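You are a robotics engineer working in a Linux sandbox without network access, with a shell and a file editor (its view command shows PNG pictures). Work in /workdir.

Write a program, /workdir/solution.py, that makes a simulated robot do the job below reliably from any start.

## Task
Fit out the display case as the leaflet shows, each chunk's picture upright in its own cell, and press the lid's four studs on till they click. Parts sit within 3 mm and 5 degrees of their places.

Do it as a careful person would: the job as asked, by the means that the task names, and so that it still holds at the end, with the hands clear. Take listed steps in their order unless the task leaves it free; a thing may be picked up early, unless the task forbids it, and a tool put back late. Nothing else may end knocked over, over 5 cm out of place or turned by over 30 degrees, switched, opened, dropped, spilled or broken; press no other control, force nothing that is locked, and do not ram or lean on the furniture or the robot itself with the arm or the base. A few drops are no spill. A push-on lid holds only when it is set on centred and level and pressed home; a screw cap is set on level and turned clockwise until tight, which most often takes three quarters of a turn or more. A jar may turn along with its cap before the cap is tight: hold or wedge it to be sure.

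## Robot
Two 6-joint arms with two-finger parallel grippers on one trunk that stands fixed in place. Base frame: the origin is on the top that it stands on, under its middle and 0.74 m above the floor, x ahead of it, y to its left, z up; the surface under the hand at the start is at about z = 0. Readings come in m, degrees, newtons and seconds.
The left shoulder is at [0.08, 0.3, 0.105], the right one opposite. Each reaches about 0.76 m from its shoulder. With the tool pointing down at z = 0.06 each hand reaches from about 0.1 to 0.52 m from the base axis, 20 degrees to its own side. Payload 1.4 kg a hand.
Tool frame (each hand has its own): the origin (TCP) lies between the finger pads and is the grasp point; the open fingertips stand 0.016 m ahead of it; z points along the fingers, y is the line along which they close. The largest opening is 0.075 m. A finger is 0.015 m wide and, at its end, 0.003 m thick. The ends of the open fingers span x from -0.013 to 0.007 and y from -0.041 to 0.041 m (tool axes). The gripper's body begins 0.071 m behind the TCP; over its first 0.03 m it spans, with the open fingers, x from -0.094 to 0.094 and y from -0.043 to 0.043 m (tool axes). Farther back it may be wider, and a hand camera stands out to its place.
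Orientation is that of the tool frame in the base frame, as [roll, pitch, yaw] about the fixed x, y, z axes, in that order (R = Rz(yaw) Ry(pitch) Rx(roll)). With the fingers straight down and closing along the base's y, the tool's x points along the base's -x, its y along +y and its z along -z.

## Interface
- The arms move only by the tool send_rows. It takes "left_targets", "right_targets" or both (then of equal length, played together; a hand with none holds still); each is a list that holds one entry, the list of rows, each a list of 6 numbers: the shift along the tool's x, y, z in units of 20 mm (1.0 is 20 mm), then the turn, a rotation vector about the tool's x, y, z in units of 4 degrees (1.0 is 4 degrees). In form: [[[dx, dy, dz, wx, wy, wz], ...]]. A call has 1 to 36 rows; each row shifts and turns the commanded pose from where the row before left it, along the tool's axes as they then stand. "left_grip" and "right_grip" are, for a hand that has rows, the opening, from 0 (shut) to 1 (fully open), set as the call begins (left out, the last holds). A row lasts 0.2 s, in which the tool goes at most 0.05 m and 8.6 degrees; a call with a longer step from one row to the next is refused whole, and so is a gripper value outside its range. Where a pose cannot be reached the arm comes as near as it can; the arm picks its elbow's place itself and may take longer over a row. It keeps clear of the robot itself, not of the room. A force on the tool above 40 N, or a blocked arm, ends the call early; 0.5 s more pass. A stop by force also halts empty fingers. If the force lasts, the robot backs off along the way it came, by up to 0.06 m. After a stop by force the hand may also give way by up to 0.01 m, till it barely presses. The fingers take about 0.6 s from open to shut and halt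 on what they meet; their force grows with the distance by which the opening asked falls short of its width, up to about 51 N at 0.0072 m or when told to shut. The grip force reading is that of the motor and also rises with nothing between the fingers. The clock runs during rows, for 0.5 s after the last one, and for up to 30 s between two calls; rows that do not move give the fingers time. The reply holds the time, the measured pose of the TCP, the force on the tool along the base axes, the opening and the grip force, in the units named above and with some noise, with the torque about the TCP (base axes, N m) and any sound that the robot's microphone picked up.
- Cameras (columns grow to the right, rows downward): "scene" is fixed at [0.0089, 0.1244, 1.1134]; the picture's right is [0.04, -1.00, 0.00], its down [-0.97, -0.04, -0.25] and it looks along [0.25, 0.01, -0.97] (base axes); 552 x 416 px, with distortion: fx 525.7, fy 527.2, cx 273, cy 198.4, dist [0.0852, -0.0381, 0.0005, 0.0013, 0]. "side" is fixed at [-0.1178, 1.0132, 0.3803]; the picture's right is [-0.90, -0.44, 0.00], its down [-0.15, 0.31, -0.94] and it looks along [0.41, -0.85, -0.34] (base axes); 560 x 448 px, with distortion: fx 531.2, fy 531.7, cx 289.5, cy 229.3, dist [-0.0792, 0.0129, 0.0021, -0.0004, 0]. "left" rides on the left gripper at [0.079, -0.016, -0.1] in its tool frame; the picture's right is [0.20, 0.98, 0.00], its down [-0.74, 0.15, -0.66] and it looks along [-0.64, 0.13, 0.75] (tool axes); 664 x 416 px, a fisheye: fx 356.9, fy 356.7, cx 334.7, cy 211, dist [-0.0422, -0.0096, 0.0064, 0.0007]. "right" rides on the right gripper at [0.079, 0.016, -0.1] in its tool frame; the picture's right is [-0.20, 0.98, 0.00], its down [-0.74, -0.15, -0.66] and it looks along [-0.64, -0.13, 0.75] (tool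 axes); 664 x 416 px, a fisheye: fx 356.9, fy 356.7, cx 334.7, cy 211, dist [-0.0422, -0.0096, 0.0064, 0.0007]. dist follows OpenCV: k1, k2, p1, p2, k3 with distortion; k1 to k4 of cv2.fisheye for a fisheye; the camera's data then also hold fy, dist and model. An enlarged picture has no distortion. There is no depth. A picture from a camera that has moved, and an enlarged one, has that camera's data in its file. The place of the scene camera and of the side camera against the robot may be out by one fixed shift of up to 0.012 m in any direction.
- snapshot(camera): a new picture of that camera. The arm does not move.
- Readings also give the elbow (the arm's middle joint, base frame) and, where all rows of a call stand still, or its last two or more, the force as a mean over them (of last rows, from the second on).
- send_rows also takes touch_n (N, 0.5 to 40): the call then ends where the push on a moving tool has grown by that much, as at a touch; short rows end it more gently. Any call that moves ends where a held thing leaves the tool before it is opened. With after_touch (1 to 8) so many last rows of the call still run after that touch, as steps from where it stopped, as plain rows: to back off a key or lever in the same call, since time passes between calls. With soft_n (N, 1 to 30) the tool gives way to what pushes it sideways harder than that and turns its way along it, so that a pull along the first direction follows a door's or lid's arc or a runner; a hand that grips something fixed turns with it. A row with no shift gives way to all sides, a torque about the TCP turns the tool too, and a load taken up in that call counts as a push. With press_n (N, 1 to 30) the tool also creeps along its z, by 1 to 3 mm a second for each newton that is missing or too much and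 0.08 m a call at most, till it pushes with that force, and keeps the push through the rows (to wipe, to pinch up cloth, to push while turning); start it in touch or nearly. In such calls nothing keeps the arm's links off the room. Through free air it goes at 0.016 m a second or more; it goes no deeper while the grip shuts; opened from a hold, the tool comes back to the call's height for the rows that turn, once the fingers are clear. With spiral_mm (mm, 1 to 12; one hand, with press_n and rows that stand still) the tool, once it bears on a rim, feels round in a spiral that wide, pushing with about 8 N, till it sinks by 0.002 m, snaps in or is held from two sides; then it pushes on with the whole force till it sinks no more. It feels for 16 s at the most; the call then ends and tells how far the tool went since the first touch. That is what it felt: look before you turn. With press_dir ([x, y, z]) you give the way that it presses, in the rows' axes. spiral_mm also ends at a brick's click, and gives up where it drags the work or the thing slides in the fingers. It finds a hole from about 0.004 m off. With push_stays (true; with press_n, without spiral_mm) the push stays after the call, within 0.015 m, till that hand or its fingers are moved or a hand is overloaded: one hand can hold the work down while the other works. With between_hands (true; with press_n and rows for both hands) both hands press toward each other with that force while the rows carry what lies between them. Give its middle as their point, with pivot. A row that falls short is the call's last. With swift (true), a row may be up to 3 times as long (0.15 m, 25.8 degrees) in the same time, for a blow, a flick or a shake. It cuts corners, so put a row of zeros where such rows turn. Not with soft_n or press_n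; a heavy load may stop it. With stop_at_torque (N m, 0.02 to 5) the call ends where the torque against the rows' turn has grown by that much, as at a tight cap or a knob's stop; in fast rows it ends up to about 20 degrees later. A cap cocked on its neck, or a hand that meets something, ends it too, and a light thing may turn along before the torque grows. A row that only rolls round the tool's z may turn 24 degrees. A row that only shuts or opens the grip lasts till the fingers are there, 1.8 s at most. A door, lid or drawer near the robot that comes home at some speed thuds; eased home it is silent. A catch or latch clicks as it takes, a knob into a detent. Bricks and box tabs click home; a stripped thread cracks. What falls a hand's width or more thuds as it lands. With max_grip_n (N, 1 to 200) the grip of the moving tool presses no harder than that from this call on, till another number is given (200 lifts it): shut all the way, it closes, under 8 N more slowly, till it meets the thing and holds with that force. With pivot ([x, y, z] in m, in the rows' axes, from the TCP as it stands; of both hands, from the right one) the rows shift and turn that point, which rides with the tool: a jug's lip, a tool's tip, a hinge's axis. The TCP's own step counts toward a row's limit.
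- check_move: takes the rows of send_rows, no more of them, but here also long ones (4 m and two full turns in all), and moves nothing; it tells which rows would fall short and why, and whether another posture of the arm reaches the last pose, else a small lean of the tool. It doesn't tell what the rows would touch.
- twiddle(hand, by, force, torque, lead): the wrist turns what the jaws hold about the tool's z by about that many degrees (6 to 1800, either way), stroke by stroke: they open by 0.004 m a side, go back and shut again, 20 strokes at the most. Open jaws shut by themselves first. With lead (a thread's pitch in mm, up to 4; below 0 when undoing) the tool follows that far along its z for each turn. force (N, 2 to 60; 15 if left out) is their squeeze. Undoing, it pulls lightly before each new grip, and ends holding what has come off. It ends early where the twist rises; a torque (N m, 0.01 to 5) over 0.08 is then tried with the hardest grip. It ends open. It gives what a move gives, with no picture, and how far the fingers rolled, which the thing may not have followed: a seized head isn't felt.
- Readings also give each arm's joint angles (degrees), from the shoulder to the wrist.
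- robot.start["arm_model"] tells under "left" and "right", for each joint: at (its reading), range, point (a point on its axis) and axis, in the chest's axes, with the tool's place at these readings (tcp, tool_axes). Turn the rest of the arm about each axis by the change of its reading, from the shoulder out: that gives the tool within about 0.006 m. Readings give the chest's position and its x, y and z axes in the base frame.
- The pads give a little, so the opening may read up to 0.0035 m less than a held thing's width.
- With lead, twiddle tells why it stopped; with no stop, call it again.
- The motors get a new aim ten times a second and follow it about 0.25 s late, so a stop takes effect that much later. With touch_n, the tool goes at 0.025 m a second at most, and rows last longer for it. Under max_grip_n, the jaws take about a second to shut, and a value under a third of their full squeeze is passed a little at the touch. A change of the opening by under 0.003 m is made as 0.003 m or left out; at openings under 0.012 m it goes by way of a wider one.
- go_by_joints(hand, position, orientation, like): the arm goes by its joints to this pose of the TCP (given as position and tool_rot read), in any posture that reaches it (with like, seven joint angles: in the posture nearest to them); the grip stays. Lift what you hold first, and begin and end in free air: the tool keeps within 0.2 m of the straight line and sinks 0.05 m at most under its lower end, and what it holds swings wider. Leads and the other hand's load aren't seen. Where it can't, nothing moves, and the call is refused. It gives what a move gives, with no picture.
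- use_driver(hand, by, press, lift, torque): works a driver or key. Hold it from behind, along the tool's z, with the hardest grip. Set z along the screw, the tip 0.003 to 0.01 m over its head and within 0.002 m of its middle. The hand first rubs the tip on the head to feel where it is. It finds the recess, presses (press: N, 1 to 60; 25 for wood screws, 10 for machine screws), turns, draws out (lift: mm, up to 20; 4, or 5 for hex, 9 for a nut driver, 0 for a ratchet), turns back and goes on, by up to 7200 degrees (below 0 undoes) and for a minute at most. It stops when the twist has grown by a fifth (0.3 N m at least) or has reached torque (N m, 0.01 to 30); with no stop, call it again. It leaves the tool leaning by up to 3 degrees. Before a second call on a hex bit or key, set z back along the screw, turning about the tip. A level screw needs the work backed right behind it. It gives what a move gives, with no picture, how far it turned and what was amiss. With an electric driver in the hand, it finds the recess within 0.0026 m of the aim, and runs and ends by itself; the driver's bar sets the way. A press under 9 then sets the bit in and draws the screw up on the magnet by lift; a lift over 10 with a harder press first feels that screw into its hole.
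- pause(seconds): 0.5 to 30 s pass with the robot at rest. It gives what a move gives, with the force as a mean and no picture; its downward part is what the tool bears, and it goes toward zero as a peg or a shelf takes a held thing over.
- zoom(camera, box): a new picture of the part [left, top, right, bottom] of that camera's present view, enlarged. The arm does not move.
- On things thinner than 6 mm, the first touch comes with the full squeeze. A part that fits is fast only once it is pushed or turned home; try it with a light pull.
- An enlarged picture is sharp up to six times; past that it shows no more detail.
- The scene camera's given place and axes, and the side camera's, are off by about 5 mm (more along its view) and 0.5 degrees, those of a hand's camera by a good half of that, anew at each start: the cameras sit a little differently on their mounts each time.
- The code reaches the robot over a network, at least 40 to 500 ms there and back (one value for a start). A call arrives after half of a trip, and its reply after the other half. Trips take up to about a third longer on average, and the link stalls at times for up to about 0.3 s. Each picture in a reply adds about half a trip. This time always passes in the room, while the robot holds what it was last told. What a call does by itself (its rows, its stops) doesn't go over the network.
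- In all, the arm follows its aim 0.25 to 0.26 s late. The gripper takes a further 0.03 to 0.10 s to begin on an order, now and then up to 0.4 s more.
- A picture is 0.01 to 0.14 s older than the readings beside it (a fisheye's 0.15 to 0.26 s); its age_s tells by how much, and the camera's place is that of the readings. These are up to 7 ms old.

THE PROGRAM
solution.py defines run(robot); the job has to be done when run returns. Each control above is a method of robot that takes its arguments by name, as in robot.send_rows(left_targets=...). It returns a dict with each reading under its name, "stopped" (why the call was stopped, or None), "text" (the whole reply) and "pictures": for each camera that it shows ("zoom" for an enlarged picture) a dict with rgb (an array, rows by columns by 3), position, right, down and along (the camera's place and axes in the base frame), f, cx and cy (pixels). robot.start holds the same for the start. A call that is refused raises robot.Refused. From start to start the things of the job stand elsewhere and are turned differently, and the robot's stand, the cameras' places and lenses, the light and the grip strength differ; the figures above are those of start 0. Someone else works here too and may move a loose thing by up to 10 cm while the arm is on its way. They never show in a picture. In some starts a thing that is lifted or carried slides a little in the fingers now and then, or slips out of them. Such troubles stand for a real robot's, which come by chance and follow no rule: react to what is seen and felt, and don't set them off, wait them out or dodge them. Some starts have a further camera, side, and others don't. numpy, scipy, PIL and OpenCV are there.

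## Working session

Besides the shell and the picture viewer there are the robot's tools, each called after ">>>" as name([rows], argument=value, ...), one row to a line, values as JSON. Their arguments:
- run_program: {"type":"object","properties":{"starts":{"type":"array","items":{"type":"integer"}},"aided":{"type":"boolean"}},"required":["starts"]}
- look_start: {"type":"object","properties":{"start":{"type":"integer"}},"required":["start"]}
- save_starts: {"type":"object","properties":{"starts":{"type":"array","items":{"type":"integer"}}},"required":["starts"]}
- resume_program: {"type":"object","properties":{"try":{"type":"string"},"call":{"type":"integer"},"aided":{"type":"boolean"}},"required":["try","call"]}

Start 0 reads:
clock: 0.0
left_position: [0.3969, 0.2969, 0.1326]
left_tool_rot: [-179.7, -0.1, -179.8]
left_contact_force: [0.1, -0.2, 0.3]
left_ft_torque: [0.03, 0.0, -0.01]
left_finger_gap: 0.075
left_grip_force: 0.0
left_joint angles: [0.3, 24.8, 0.0, 72.5, 82.8, 89.7, 0.5]
left_elbow: [0.1911, 0.2991, 0.3449]
right_position: [0.397, -0.2978, 0.131]
right_tool_rot: [179.7, -0.2, 179.7]
right_contact_force: [0.2, 0.0, 0.2]
right_ft_torque: [-0.02, -0.01, 0.02]
right_finger_gap: 0.075
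right_grip_force: 0.0
right_joint angles: [0.2, 24.8, 0.0, 72.9, 82.5, 89.7, 0.4]
right_elbow: [0.191, -0.3, 0.345]
chest position: [-0.0, -0.0001, 0.1049]
chest axes: [[1.0, 0.0, 0.0], [0.0, 1.0, 0.0], [0.0, 0.0, 1.0]]
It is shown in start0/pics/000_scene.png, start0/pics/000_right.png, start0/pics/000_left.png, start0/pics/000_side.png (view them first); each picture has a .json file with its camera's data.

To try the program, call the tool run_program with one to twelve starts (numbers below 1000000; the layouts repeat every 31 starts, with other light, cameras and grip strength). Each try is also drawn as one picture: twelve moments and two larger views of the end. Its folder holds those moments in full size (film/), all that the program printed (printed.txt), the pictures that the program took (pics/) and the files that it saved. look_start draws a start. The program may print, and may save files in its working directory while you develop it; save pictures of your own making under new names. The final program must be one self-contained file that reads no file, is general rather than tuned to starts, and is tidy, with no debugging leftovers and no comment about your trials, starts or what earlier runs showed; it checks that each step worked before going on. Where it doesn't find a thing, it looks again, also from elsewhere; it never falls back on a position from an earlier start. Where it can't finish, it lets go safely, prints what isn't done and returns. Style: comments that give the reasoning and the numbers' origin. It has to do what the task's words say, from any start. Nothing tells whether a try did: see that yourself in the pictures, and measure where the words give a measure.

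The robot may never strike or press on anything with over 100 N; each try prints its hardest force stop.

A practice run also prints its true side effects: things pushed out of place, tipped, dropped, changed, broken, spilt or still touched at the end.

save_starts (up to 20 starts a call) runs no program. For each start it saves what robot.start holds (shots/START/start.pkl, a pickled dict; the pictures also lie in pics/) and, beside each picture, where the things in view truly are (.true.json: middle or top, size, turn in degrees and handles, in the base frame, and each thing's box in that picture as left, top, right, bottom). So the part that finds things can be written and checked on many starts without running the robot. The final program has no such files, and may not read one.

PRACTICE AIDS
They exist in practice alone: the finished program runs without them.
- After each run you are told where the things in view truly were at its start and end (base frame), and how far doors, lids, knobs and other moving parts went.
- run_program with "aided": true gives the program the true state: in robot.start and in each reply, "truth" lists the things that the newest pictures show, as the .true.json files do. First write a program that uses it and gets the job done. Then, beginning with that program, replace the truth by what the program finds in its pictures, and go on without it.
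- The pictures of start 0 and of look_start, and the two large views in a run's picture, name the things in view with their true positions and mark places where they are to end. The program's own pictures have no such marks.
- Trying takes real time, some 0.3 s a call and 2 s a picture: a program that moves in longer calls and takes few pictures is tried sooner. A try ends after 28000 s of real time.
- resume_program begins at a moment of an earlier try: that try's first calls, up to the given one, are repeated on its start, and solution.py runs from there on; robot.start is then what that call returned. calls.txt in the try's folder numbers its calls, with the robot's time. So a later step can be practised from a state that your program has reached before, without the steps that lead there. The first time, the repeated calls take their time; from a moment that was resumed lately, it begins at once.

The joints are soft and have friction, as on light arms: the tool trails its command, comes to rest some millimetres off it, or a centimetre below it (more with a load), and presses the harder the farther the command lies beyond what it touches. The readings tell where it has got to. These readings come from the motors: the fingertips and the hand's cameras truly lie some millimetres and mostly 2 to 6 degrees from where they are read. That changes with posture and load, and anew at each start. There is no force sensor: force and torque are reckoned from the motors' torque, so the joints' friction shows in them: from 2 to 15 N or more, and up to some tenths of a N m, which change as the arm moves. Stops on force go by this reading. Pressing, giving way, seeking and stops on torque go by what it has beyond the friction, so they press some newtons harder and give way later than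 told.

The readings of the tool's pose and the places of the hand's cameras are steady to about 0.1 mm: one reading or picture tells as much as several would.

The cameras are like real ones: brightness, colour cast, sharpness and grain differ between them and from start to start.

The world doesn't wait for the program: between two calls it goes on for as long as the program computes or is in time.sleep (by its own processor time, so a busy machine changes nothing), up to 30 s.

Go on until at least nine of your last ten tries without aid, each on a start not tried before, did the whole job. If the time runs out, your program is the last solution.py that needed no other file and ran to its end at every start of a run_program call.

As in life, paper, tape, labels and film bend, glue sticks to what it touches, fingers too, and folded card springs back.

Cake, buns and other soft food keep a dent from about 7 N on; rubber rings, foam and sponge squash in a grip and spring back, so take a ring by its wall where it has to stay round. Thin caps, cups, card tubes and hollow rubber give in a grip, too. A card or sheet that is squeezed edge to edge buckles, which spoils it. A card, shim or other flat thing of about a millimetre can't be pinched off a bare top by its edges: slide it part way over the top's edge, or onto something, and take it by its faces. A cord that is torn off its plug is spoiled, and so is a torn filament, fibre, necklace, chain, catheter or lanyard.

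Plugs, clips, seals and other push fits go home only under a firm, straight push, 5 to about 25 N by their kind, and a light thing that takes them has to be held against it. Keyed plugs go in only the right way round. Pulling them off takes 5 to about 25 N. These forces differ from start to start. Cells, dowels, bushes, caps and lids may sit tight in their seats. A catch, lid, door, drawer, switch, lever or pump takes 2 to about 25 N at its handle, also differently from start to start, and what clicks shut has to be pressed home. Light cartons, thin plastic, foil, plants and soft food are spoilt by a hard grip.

```bash
cd /workdir && ls -laR . | head -60 && cat start0/pics/*.json
```

```text
.:
total 16
drwxr-xr-x  4 agent agent 4096 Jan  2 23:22 .
drwxr-xr-x 22 root  root  4096 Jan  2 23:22 ..
drwxr-xr-x  2 agent agent 4096 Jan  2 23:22 pics
drwxr-xr-x  3 agent agent 4096 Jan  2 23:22 start0

./pics:
total 8
drwxr-xr-x 2 agent agent 4096 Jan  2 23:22 .
drwxr-xr-x 4 agent agent 4096 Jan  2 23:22 ..

./start0:
total 12
drwxr-xr-x 3 agent agent 4096 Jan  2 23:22 .
drwxr-xr-x 4 agent agent 4096 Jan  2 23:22 ..
drwxr-xr-x 2 agent agent 4096 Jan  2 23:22 pics

./start0/pics:
total 1312
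drwxr-xr-x 2 agent agent   4096 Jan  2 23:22 .
drwxr-xr-x 3 agent agent   4096 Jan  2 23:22 ..
-rw-r--r-- 1 agent agent    276 Jan  1  1970 000_left.json
-rw-r--r-- 1 agent agent 396147 Jan  1  1970 000_left.png
-rw-r--r-- 1 agent agent    274 Jan  1  1970 000_right.json
-rw-r--r-- 1 agent agent 269247 Jan  1  1970 000_right.png
-rw-r--r-- 1 agent agent    276 Jan  1  1970 000_scene.json
-rw-r--r-- 1 agent agent 307020 Jan  1  1970 000_scene.png
-rw-r--r-- 1 agent agent    279 Jan  1  1970 000_side.json
-rw-r--r-- 1 agent agent 342995 Jan  1  1970 000_side.png
{"position": [0.3205, 0.2806, 0.2337], "right": [-0.2071, 0.9782, -0.0038], "down": [0.7395, 0.1591, 0.6541], "along": [0.6405, 0.1327, -0.7564], "f": 356.9, "cx": 334.7, "cy": 211.0, "fy": 356.7, "dist": [-0.0422, -0.0096, 0.0064, 0.0007], "model": "fisheye", "age_s": 0.242}{"position": [0.318, -0.2809, 0.232], "right": [0.2071, 0.9783, 0.0044], "down": [0.7397, -0.1596, 0.6537], "along": [0.6403, -0.1322, -0.7567], "f": 356.9, "cx": 334.7, "cy": 211.0, "fy": 356.7, "dist": [-0.0422, -0.0096, 0.0064, 0.0007], "model": "fisheye", "age_s": 0.23}{"position": [0.0089, 0.1244, 1.1134], "right": [0.0365, -0.9993, 0.0], "down": [-0.9672, -0.0353, -0.2517], "along": [0.2515, 0.0092, -0.9678], "f": 525.7, "cx": 273.0, "cy": 198.4, "fy": 527.2, "dist": [0.0852, -0.0381, 0.0005, 0.0013, 0], "model": "radial", "age_s": 0.036}{"position": [-0.1178, 1.0132, 0.3803], "right": [-0.9001, -0.4357, 0.0], "down": [-0.1485, 0.3069, -0.9401], "along": [0.4096, -0.8462, -0.3409], "f": 531.2, "cx": 289.5, "cy": 229.3, "fy": 531.7, "dist": [-0.0792, 0.0129, 0.0021, -0.0004, 0], "model": "radial", "age_s": 0.032}
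```

View /workdir/start0/pics/000_scene.png

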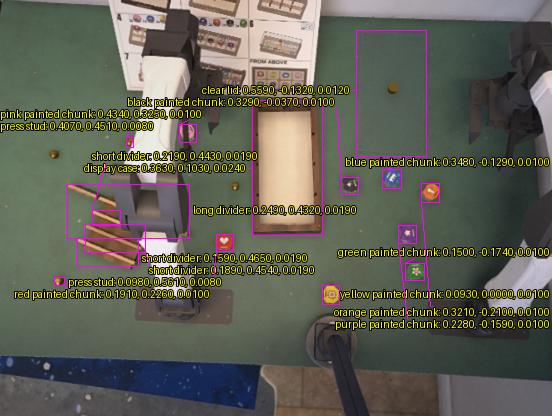

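View /workdir/start0/pics/000_right.png

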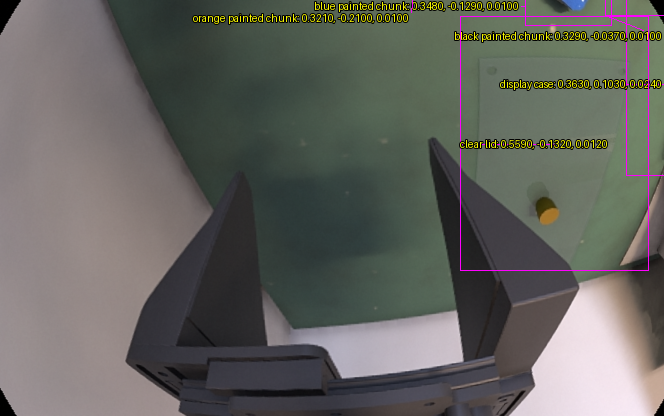

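View /workdir/start0/pics/000_left.png

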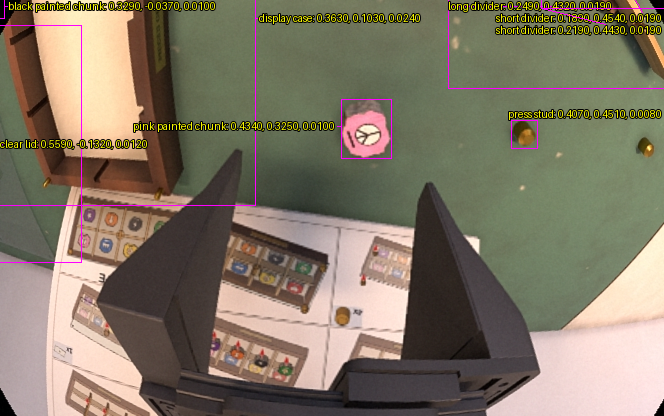

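View /workdir/start0/pics/000_side.png

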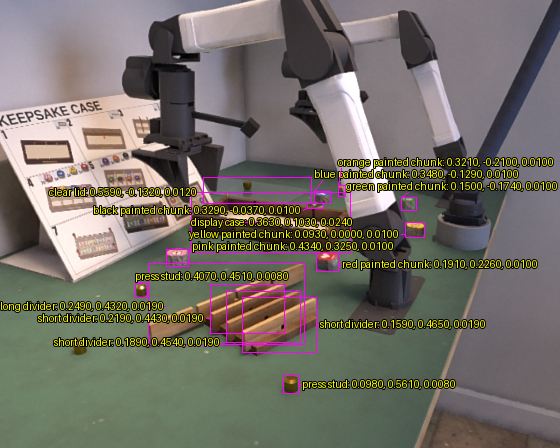

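>>> save_starts(starts=[0,1,2,3,4,5,6,7,8,9,10,11,12,13,14,15,16,17,18,19])

```text
shots/0: start.pkl, pics/000_scene.true.json, pics/000_right.true.json, pics/000_left.true.json, pics/000_side.true.json
shots/1: start.pkl, pics/000_scene.true.json, pics/000_right.true.json, pics/000_left.true.json, pics/000_side.true.json
shots/2: start.pkl, pics/000_scene.true.json, pics/000_right.true.json, pics/000_left.true.json, pics/000_side.true.json
shots/3: start.pkl, pics/000_scene.true.json, pics/000_right.true.json, pics/000_left.true.json, pics/000_side.true.json
shots/4: start.pkl, pics/000_scene.true.json, pics/000_right.true.json, pics/000_left.true.json, pics/000_side.true.json
shots/5: start.pkl, pics/000_scene.true.json, pics/000_right.true.json, pics/000_left.true.json, pics/000_side.true.json
shots/6: start.pkl, pics/000_scene.true.json, pics/000_right.true.json, pics/000_left.true.json, pics/000_side.true.json
shots/7: start.pkl, pics/000_scene.true.json, pics/000_right.true.json, pics/000_left.true.json, pics/000_side.true.json
shots/8: start.pkl, pics/000_scene.true.json, pics/000_right.true.json, pics/000_left.true.json, pics/000_side.true.json
shots/9: start.pkl, pics/000_scene.true.json, pics/000_right.true.json, pics/000_left.true.json, pics/000_side.true.json
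shots/10: start.pkl, pics/000_scene.true.json, pics/000_right.true.json, pics/000_left.true.json, pics/000_side.true.json
shots/11: start.pkl, pics/000_scene.true.json, pics/000_right.true.json, pics/000_left.true.json, pics/000_side.true.json
shots/12: start.pkl, pics/000_scene.true.json, pics/000_right.true.json, pics/000_left.true.json, pics/000_side.true.json
shots/13: start.pkl, pics/000_scene.true.json, pics/000_right.true.json, pics/000_left.true.json, pics/000_side.true.json
shots/14: start.pkl, pics/000_scene.true.json, pics/000_right.true.json, pics/000_left.true.json, pics/000_side.true.json
shots/15: start.pkl, pics/000_scene.true.json, pics/000_right.true.json, pics/000_left.true.json, pics/000_side.true.json
shots/16: start.pkl, pics/000_scene.true.json, pics/000_right.true.json, pics/000_left.true.json, pics/000_side.true.json
shots/17: start.pkl, pics/000_scene.true.json, pics/000_right.true.json, pics/000_left.true.json, pics/000_side.true.json
shots/18: start.pkl, pics/000_scene.true.json, pics/000_right.true.json, pics/000_left.true.json, pics/000_side.true.json
shots/19: start.pkl, pics/000_scene.true.json, pics/000_right.true.json, pics/000_left.true.json, pics/000_side.true.json
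```

```bash
cd /workdir; nproc; free -g; python3 -c "import cv2, numpy, scipy, sys; print(cv2.__version__, numpy.__version__, scipy.__version__, sys.version)"; pip list 2>/dev/null | head -50
```

```text
2
               total        used        free      shared  buff/cache   available
Mem:               3           0           3           0           0           3
Swap:              0           0           0
4.12.0 2.3.5 1.16.1 3.13.15 (main, Aug  5 2026, 12:25:43) [GCC 15.3.0]
```

```bash
cd /workdir && ls shots/0 shots/0/pics; cat shots/0/pics/000_scene.true.json; echo; cat shots/0/pics/000_side.true.json; python3 -c "
import pickle
d=pickle.load(open('shots/0/start.pkl','rb'))
for k,v in d.items():
    if k=='pictures':
        for c,p in v.items(): print(c,{a:(b if a!='rgb' else b.shape) for a,b in p.items()})
    else: print(k,v)
"
```

```text
shots/0:
pics
start.pkl

shots/0/pics:
000_left.json
000_left.png
000_left.true.json
000_right.json
000_right.png
000_right.true.json
000_scene.json
000_scene.png
000_scene.true.json
000_side.json
000_side.png
000_side.true.json
{"time_s": 0.0, "things": [{"name": "display case", "centre": [0.363, 0.103, 0.024], "size": [0.292, 0.144, 0.047], "yaw": -176.0, "tilt": 0, "foot_top_z": [0.0, 0.047], "box": [252, 100, 322, 235]}, {"name": "long divider", "centre": [0.249, 0.432, 0.019], "size": [0.275, 0.006, 0.028], "yaw": -110.0, "tilt": 0, "foot_top_z": [0.005, 0.033], "box": [67, 184, 189, 238]}, {"name": "short divider", "centre": [0.159, 0.465, 0.019], "size": [0.127, 0.006, 0.028], "yaw": -110.0, "tilt": 0, "foot_top_z": [0.005, 0.033], "box": [77, 238, 138, 266]}, {"name": "short divider", "centre": [0.189, 0.454, 0.019], "size": [0.127, 0.006, 0.028], "yaw": -110.0, "tilt": 0, "foot_top_z": [0.005, 0.033], "box": [85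, 224, 145, 252]}, {"name": "short divider", "centre": [0.219, 0.443, 0.019], "size": [0.127, 0.006, 0.028], "yaw": -110.0, "tilt": 0, "foot_top_z": [0.005, 0.033], "box": [92, 210, 120, 225]}, {"name": "red painted chunk", "centre": [0.191, 0.226, 0.01], "size": [0.034, 0.03, 0.019], "yaw": -88.0, "tilt": 0, "foot_top_z": [0.0, 0.019], "box": [216, 234, 233, 251]}, {"name": "yellow painted chunk", "centre": [0.093, 0.0, 0.01], "size": [0.034, 0.03, 0.019], "yaw": 175.0, "tilt": 0, "foot_top_z": [0.0, 0.019], "box": [322, 285, 339, 304]}, {"name": "blue painted chunk", "centre": [0.348, -0.129, 0.01], "size": [0.034, 0.03, 0.019], "yaw": 149.0, "tilt": 0, "foot_top_z": [0.0, 0.019], "box": [382, 169, 401, 188]}, {"name": "pink painted chunk", "centre": [0.434, 0.325, 0.01], "size": [0.034, 0.03, 0.019], "yaw": 30.0, "tilt": 0, "foot_top_z": [0.0, 0.019], "box": [179, 124, 196, 142]}, {"name": "green painted chunk", "centre": [0.15, -0.174, 0.01], "size": [0.034, 0.03, 0.019], "yaw": 97.0, "tilt": 0, "foot_top_z": [0.0, 0.019], "box": [405, 263, 424, 280]}, {"name": "black painted chunk", "centre": [0.329, -0.037, 0.01], "size": [0.034, 0.03, 0.019], "yaw": 19.0, "tilt": 0, "foot_top_z": [0.0, 0.019], "box": [341, 177, 358, 194]}, {"name": "orange painted chunk", "centre": [0.321, -0.21, 0.01], "size": [0.034, 0.03, 0.019], "yaw": -28.0, "tilt": 0, "foot_top_z": [0.0, 0.019], "box": [421, 183, 439, 202]}, {"name": "purple painted chunk", "centre": [0.228, -0.159, 0.01], "size": [0.034, 0.03, 0.019], "yaw": 4.0, "tilt": 0, "foot_top_z": [0.0, 0.019], "box": [398, 225, 416, 243]}, {"name": "clear lid", "centre": [0.559, -0.132, 0.012], "size": [0.298, 0.15, 0.023], "yaw": -2.0, "tilt": 0, "foot_top_z": [0.0, 0.023], "box": [356, 30, 426, 156]}, {"name": "press stud", "centre":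 [0.098, 0.561, 0.008], "size": [0.016, 0.016, 0.016], "yaw": 155.0, "tilt": 0, "foot_top_z": [0.0, 0.016], "box": [54, 277, 64, 285]}, {"name": "press stud", "centre": [0.407, 0.451, 0.008], "size": [0.016, 0.016, 0.016], "yaw": -112.0, "tilt": 0, "foot_top_z": [0.0, 0.016], "box": [126, 137, 133, 147]}]}
{"time_s": 0.0, "things": [{"name": "display case", "centre": [0.363, 0.103, 0.024], "size": [0.292, 0.144, 0.047], "yaw": -176.0, "tilt": 0, "foot_top_z": [0.0, 0.047], "box": [191, 192, 350, 252]}, {"name": "long divider", "centre": [0.249, 0.432, 0.019], "size": [0.275, 0.006, 0.028], "yaw": -110.0, "tilt": 0, "foot_top_z": [0.005, 0.033], "box": [148, 263, 304, 344]}, {"name": "short divider", "centre": [0.159, 0.465, 0.019], "size": [0.127, 0.006, 0.028], "yaw": -110.0, "tilt": 0, "foot_top_z": [0.005, 0.033], "box": [242, 297, 316, 352]}, {"name": "short divider", "centre": [0.189, 0.454, 0.019], "size": [0.127, 0.006, 0.028], "yaw": -110.0, "tilt": 0, "foot_top_z": [0.005, 0.033], "box": [226, 291, 300, 342]}, {"name": "short divider", "centre": [0.219, 0.443, 0.019], "size": [0.127, 0.006, 0.028], "yaw": -110.0, "tilt": 0, "foot_top_z": [0.005, 0.033], "box": [210, 284, 284, 333]}, {"name": "red painted chunk", "centre": [0.191, 0.226, 0.01], "size": [0.034, 0.03, 0.019], "yaw": -88.0, "tilt": 0, "foot_top_z": [0.0, 0.019], "box": [316, 252, 338, 271]}, {"name": "yellow painted chunk", "centre": [0.093, 0.0, 0.01], "size": [0.034, 0.03, 0.019], "yaw": 175.0, "tilt": 0, "foot_top_z": [0.0, 0.019], "box": [405, 222, 424, 237]}, {"name": "blue painted chunk", "centre": [0.348, -0.129, 0.01], "size": [0.034, 0.03, 0.019], "yaw": 149.0, "tilt": 0, "foot_top_z": [0.0, 0.019], "box": [314, 191, 330, 203]}, {"name": "pink painted chunk", "centre": [0.434, 0.325, 0.01],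 "size": [0.034, 0.03, 0.019], "yaw": 30.0, "tilt": 0, "foot_top_z": [0.0, 0.019], "box": [166, 249, 188, 266]}, {"name": "green painted chunk", "centre": [0.15, -0.174, 0.01], "size": [0.034, 0.03, 0.019], "yaw": 97.0, "tilt": 0, "foot_top_z": [0.0, 0.019], "box": [401, 197, 416, 210]}, {"name": "black painted chunk", "centre": [0.329, -0.037, 0.01], "size": [0.034, 0.03, 0.019], "yaw": 19.0, "tilt": 0, "foot_top_z": [0.0, 0.019], "box": [307, 203, 323, 208]}, {"name": "orange painted chunk", "centre": [0.321, -0.21, 0.01], "size": [0.034, 0.03, 0.019], "yaw": -28.0, "tilt": 0, "foot_top_z": [0.0, 0.019], "box": [338, 185, 345, 196]}, {"name": "purple painted chunk", "centre": [0.228, -0.159, 0.01], "size": [0.034, 0.03, 0.019], "yaw": 4.0, "tilt": 0, "foot_top_z": [0.0, 0.019]}, {"name": "clear lid", "centre": [0.559, -0.132, 0.012], "size": [0.298, 0.15, 0.023], "yaw": -2.0, "tilt": 0, "foot_top_z": [0.0, 0.023], "box": [203, 177, 311, 203]}, {"name": "press stud", "centre": [0.098, 0.561, 0.008], "size": [0.016, 0.016, 0.016], "yaw": 155.0, "tilt": 0, "foot_top_z": [0.0, 0.016], "box": [283, 375, 298, 393]}, {"name": "press stud", "centre": [0.407, 0.451, 0.008], "size": [0.016, 0.016, 0.016], "yaw": -112.0, "tilt": 0, "foot_top_z": [0.0, 0.016], "box": [135, 283, 147, 297]}]}stopped None
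text clock: 0.0
left_position: [0.3969, 0.2969, 0.1326]
left_tool_rot: [-179.7, -0.1, -179.8]
left_contact_force: [0.1, -0.2, 0.3]
left_ft_torque: [0.03, 0.0, -0.01]
left_finger_gap: 0.075
left_grip_force: 0.0
left_joint angles: [0.3, 24.8, 0.0, 72.5, 82.8, 89.7, 0.5]
left_elbow: [0.1911, 0.2991, 0.3449]
right_position: [0.397, -0.2978, 0.131]
right_tool_rot: [179.7, -0.2, 179.7]
right_contact_force: [0.2, 0.0, 0.2]
right_ft_torque: [-0.02, -0.01, 0.02]
right_finger_gap: 0.075
right_grip_force: 0.0
right_joint angles: [0.2, 24.8, 0.0, 72.9, 82.5, 89.7, 0.4]
right_elbow: [0.191, -0.3, 0.345]
chest position: [-0.0, -0.0001, 0.1049]
chest axes: [[1.0, 0.0, 0.0], [0.0, 1.0, 0.0], [0.0, 0.0, 1.0]]
clock 0.0
left_position [0.3969, 0.2969, 0.1326]
left_tool_rot [-179.7, -0.1, -179.8]
left_contact_force [0.1, -0.2, 0.3]
left_ft_torque [0.03, 0.0, -0.01]
left_finger_gap 0.075
left_grip_force 0.0
left_joint angles [0.3, 24.8, 0.0, 72.5, 82.8, 89.7, 0.5]
left_elbow [0.1911, 0.2991, 0.3449]
right_position [0.397, -0.2978, 0.131]
right_tool_rot [179.7, -0.2, 179.7]
right_contact_force [0.2, 0.0, 0.2]
right_ft_torque [-0.02, -0.01, 0.02]
right_finger_gap 0.075
right_grip_force 0.0
right_joint angles [0.2, 24.8, 0.0, 72.9, 82.5, 89.7, 0.4]
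right_elbow [0.191, -0.3, 0.345]
chest position [-0.0, -0.0001, 0.1049]
chest axes [[1.0, 0.0, 0.0], [0.0, 1.0, 0.0], [0.0, 0.0, 1.0]]
scene {'position': array([0.0089, 0.1244, 1.1134]), 'right': array([ 0.0365, -0.9993,  0.    ]), 'down': array([-0.9672, -0.0353, -0.2517]), 'along': array([ 0.2515,  0.0092, -0.9678]), 'f': 525.7, 'cx': 273.0, 'cy': 198.4, 'fy': 527.2, 'dist': array([ 0.0852, -0.0381,  0.0005,  0.0013,  0.    ]), 'model': 'radial', 'age_s': 0.036, 'rgb': (416, 552, 3)}
right {'position': array([ 0.318 , -0.2809,  0.232 ]), 'right': array([0.2071, 0.9783, 0.0044]), 'down': array([ 0.7397, -0.1596,  0.6537]), 'along': array([ 0.6403, -0.1322, -0.7567]), 'f': 356.9, 'cx': 334.7, 'cy': 211.0, 'fy': 356.7, 'dist': array([-0.0422, -0.0096,  0.0064,  0.0007]), 'model': 'fisheye', 'age_s': 0.23, 'rgb': (416, 664, 3)}
left {'position': array([0.3205, 0.2806, 0.2337]), 'right': array([-0.2071,  0.9782, -0.0038]), 'down': array([0.7395, 0.1591, 0.6541]), 'along': array([ 0.6405,  0.1327, -0.7564]), 'f': 356.9, 'cx': 334.7, 'cy': 211.0, 'fy': 356.7, 'dist': array([-0.0422, -0.0096,  0.0064,  0.0007]), 'model': 'fisheye', 'age_s': 0.242, 'rgb': (416, 664, 3)}
side {'position': array([-0.1178,  1.0132,  0.3803]), 'right': array([-0.9001, -0.4357,  0.    ]), 'down': array([-0.1485,  0.3069, -0.9401]), 'along': array([ 0.4096, -0.8462, -0.3409]), 'f': 531.2, 'cx': 289.5, 'cy': 229.3, 'fy': 531.7, 'dist': array([-0.0792,  0.0129,  0.0021, -0.0004,  0.    ]), 'model': 'radial', 'age_s': 0.032, 'rgb': (448, 560, 3)}
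arm_model {'left': {'at': [0.29, 24.83, 0.0, 72.52, 82.77, 89.72, 0.52], 'range': [[-148.0, 173.0], [-88.0, 118.0], [0.0, 0.0], [2.0, 175.0], [-88.0, 88.0], [2.0, 178.0], [-118.0, 118.0]], 'point': [[0.06, 0.3, -0.0409], [0.08, 0.2999, 0.0], [0.08, 0.2999, 0.0], [0.1909, 0.2993, 0.2396], [0.4415, 0.2981, 0.2678], [0.4809, 0.2979, 0.1937], [0.4413, 0.2979, 0.1585]], 'axis': [[0.0, 0.0, -1.0], [0.005, 1.0, 0.0], [0.0, 0.0, 0.0], [0.005, 1.0, 0.0], [0.005, 1.0, 0.0], [1.0, -0.005, -0.0022], [0.0022, 0.0048, 1.0]], 'slides': [False, False, False, False, False, False, False], 'tcp': [0.397, 0.2971, 0.0276], 'tool_axes': [[-1.0, -0.0041, 0.0022], [-0.0041, 1.0, -0.0048], [-0.0022, -0.0048, -1.0]]}, 'right': {'at': [0.18, 24.82, 0.0, 72.87, 82.47, 89.74, 0.44], 'range': [[-148.0, 173.0], [-88.0, 118.0], [0.0, 0.0], [2.0, 175.0], [-88.0, 88.0], [2.0, 178.0], [-118.0, 118.0]], 'point': [[0.06, -0.3, -0.0409], [0.08, -0.2999, 0.0], [0.08, -0.2999, 0.0], [0.1908, -0.2996, 0.2396], [0.4417, -0.2987, 0.2663], [0.4809, -0.2986, 0.1922], [0.4413, -0.2986, 0.157]], 'axis': [[0.0, 0.0, 1.0], [-0.0032, 1.0, 0.0], [0.0, 0.0, 0.0], [-0.0032, 1.0, 0.0], [-0.0032, 1.0, 0.0], [-1.0, -0.0032, 0.0029], [-0.0029, 0.0046, -1.0]], 'slides': [False, False, False, False, False, False, False], 'tcp': [0.397, -0.2978, 0.0261], 'tool_axes': [[-1.0, 0.0045, 0.0029], [0.0045, 1.0, 0.0046], [-0.0029, 0.0046, -1.0]]}}
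```

>>> save_starts(starts=[20,21,22,23,24,25,26,27,28,29,30])

```text
shots/20: start.pkl, pics/000_scene.true.json, pics/000_right.true.json, pics/000_left.true.json, pics/000_side.true.json
shots/21: start.pkl, pics/000_scene.true.json, pics/000_right.true.json, pics/000_left.true.json, pics/000_side.true.json
shots/22: start.pkl, pics/000_scene.true.json, pics/000_right.true.json, pics/000_left.true.json, pics/000_side.true.json
shots/23: start.pkl, pics/000_scene.true.json, pics/000_right.true.json, pics/000_left.true.json, pics/000_side.true.json
shots/24: start.pkl, pics/000_scene.true.json, pics/000_right.true.json, pics/000_left.true.json, pics/000_side.true.json
shots/25: start.pkl, pics/000_scene.true.json, pics/000_right.true.json, pics/000_left.true.json, pics/000_side.true.json
shots/26: start.pkl, pics/000_scene.true.json, pics/000_right.true.json, pics/000_left.true.json, pics/000_side.true.json
shots/27: start.pkl, pics/000_scene.true.json, pics/000_right.true.json, pics/000_left.true.json, pics/000_side.true.json
shots/28: start.pkl, pics/000_scene.true.json, pics/000_right.true.json, pics/000_left.true.json, pics/000_side.true.json
shots/29: start.pkl, pics/000_scene.true.json, pics/000_right.true.json, pics/000_left.true.json, pics/000_side.true.json
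shots/30: start.pkl, pics/000_scene.true.json, pics/000_right.true.json, pics/000_left.true.json, pics/000_side.true.json
```

```bash
cd /workdir && mkdir -p v && cat > mont.py <<'E'
import cv2, numpy as np, sys
def mont(files, cols, out, scale=1.0, labels=None):
    ims=[cv2.imread(f) if isinstance(f,str) else f for f in files]
    h=max(i.shape[0] for i in ims); w=max(i.shape[1] for i in ims)
    rows=(len(ims)+cols-1)//cols
    M=np.zeros((rows*h,cols*w,3),np.uint8)
    for k,i in enumerate(ims):
        i=i.copy()
        if labels: cv2.putText(i,str(labels[k]),(5,20),0,0.7,(0,255,255),2)
        M[k//cols*h:k//cols*h+i.shape[0],k%cols*w:k%cols*w+i.shape[1]]=i
    if scale!=1: M=cv2.resize(M,None,fx=scale,fy=scale,interpolation=cv2.INTER_AREA if scale<1 else cv2.INTER_CUBIC)
    cv2.imwrite(out,M)
E
python3 -c "
from mont import *
for j in range(4):
    r=list(range(j*9,min(31,j*9+9)))
    mont([f'shots/{s}/pics/000_scene.png' for s in r],3,f'v/scene{j}.png',labels=r)
"
```

```text
(no output)
```

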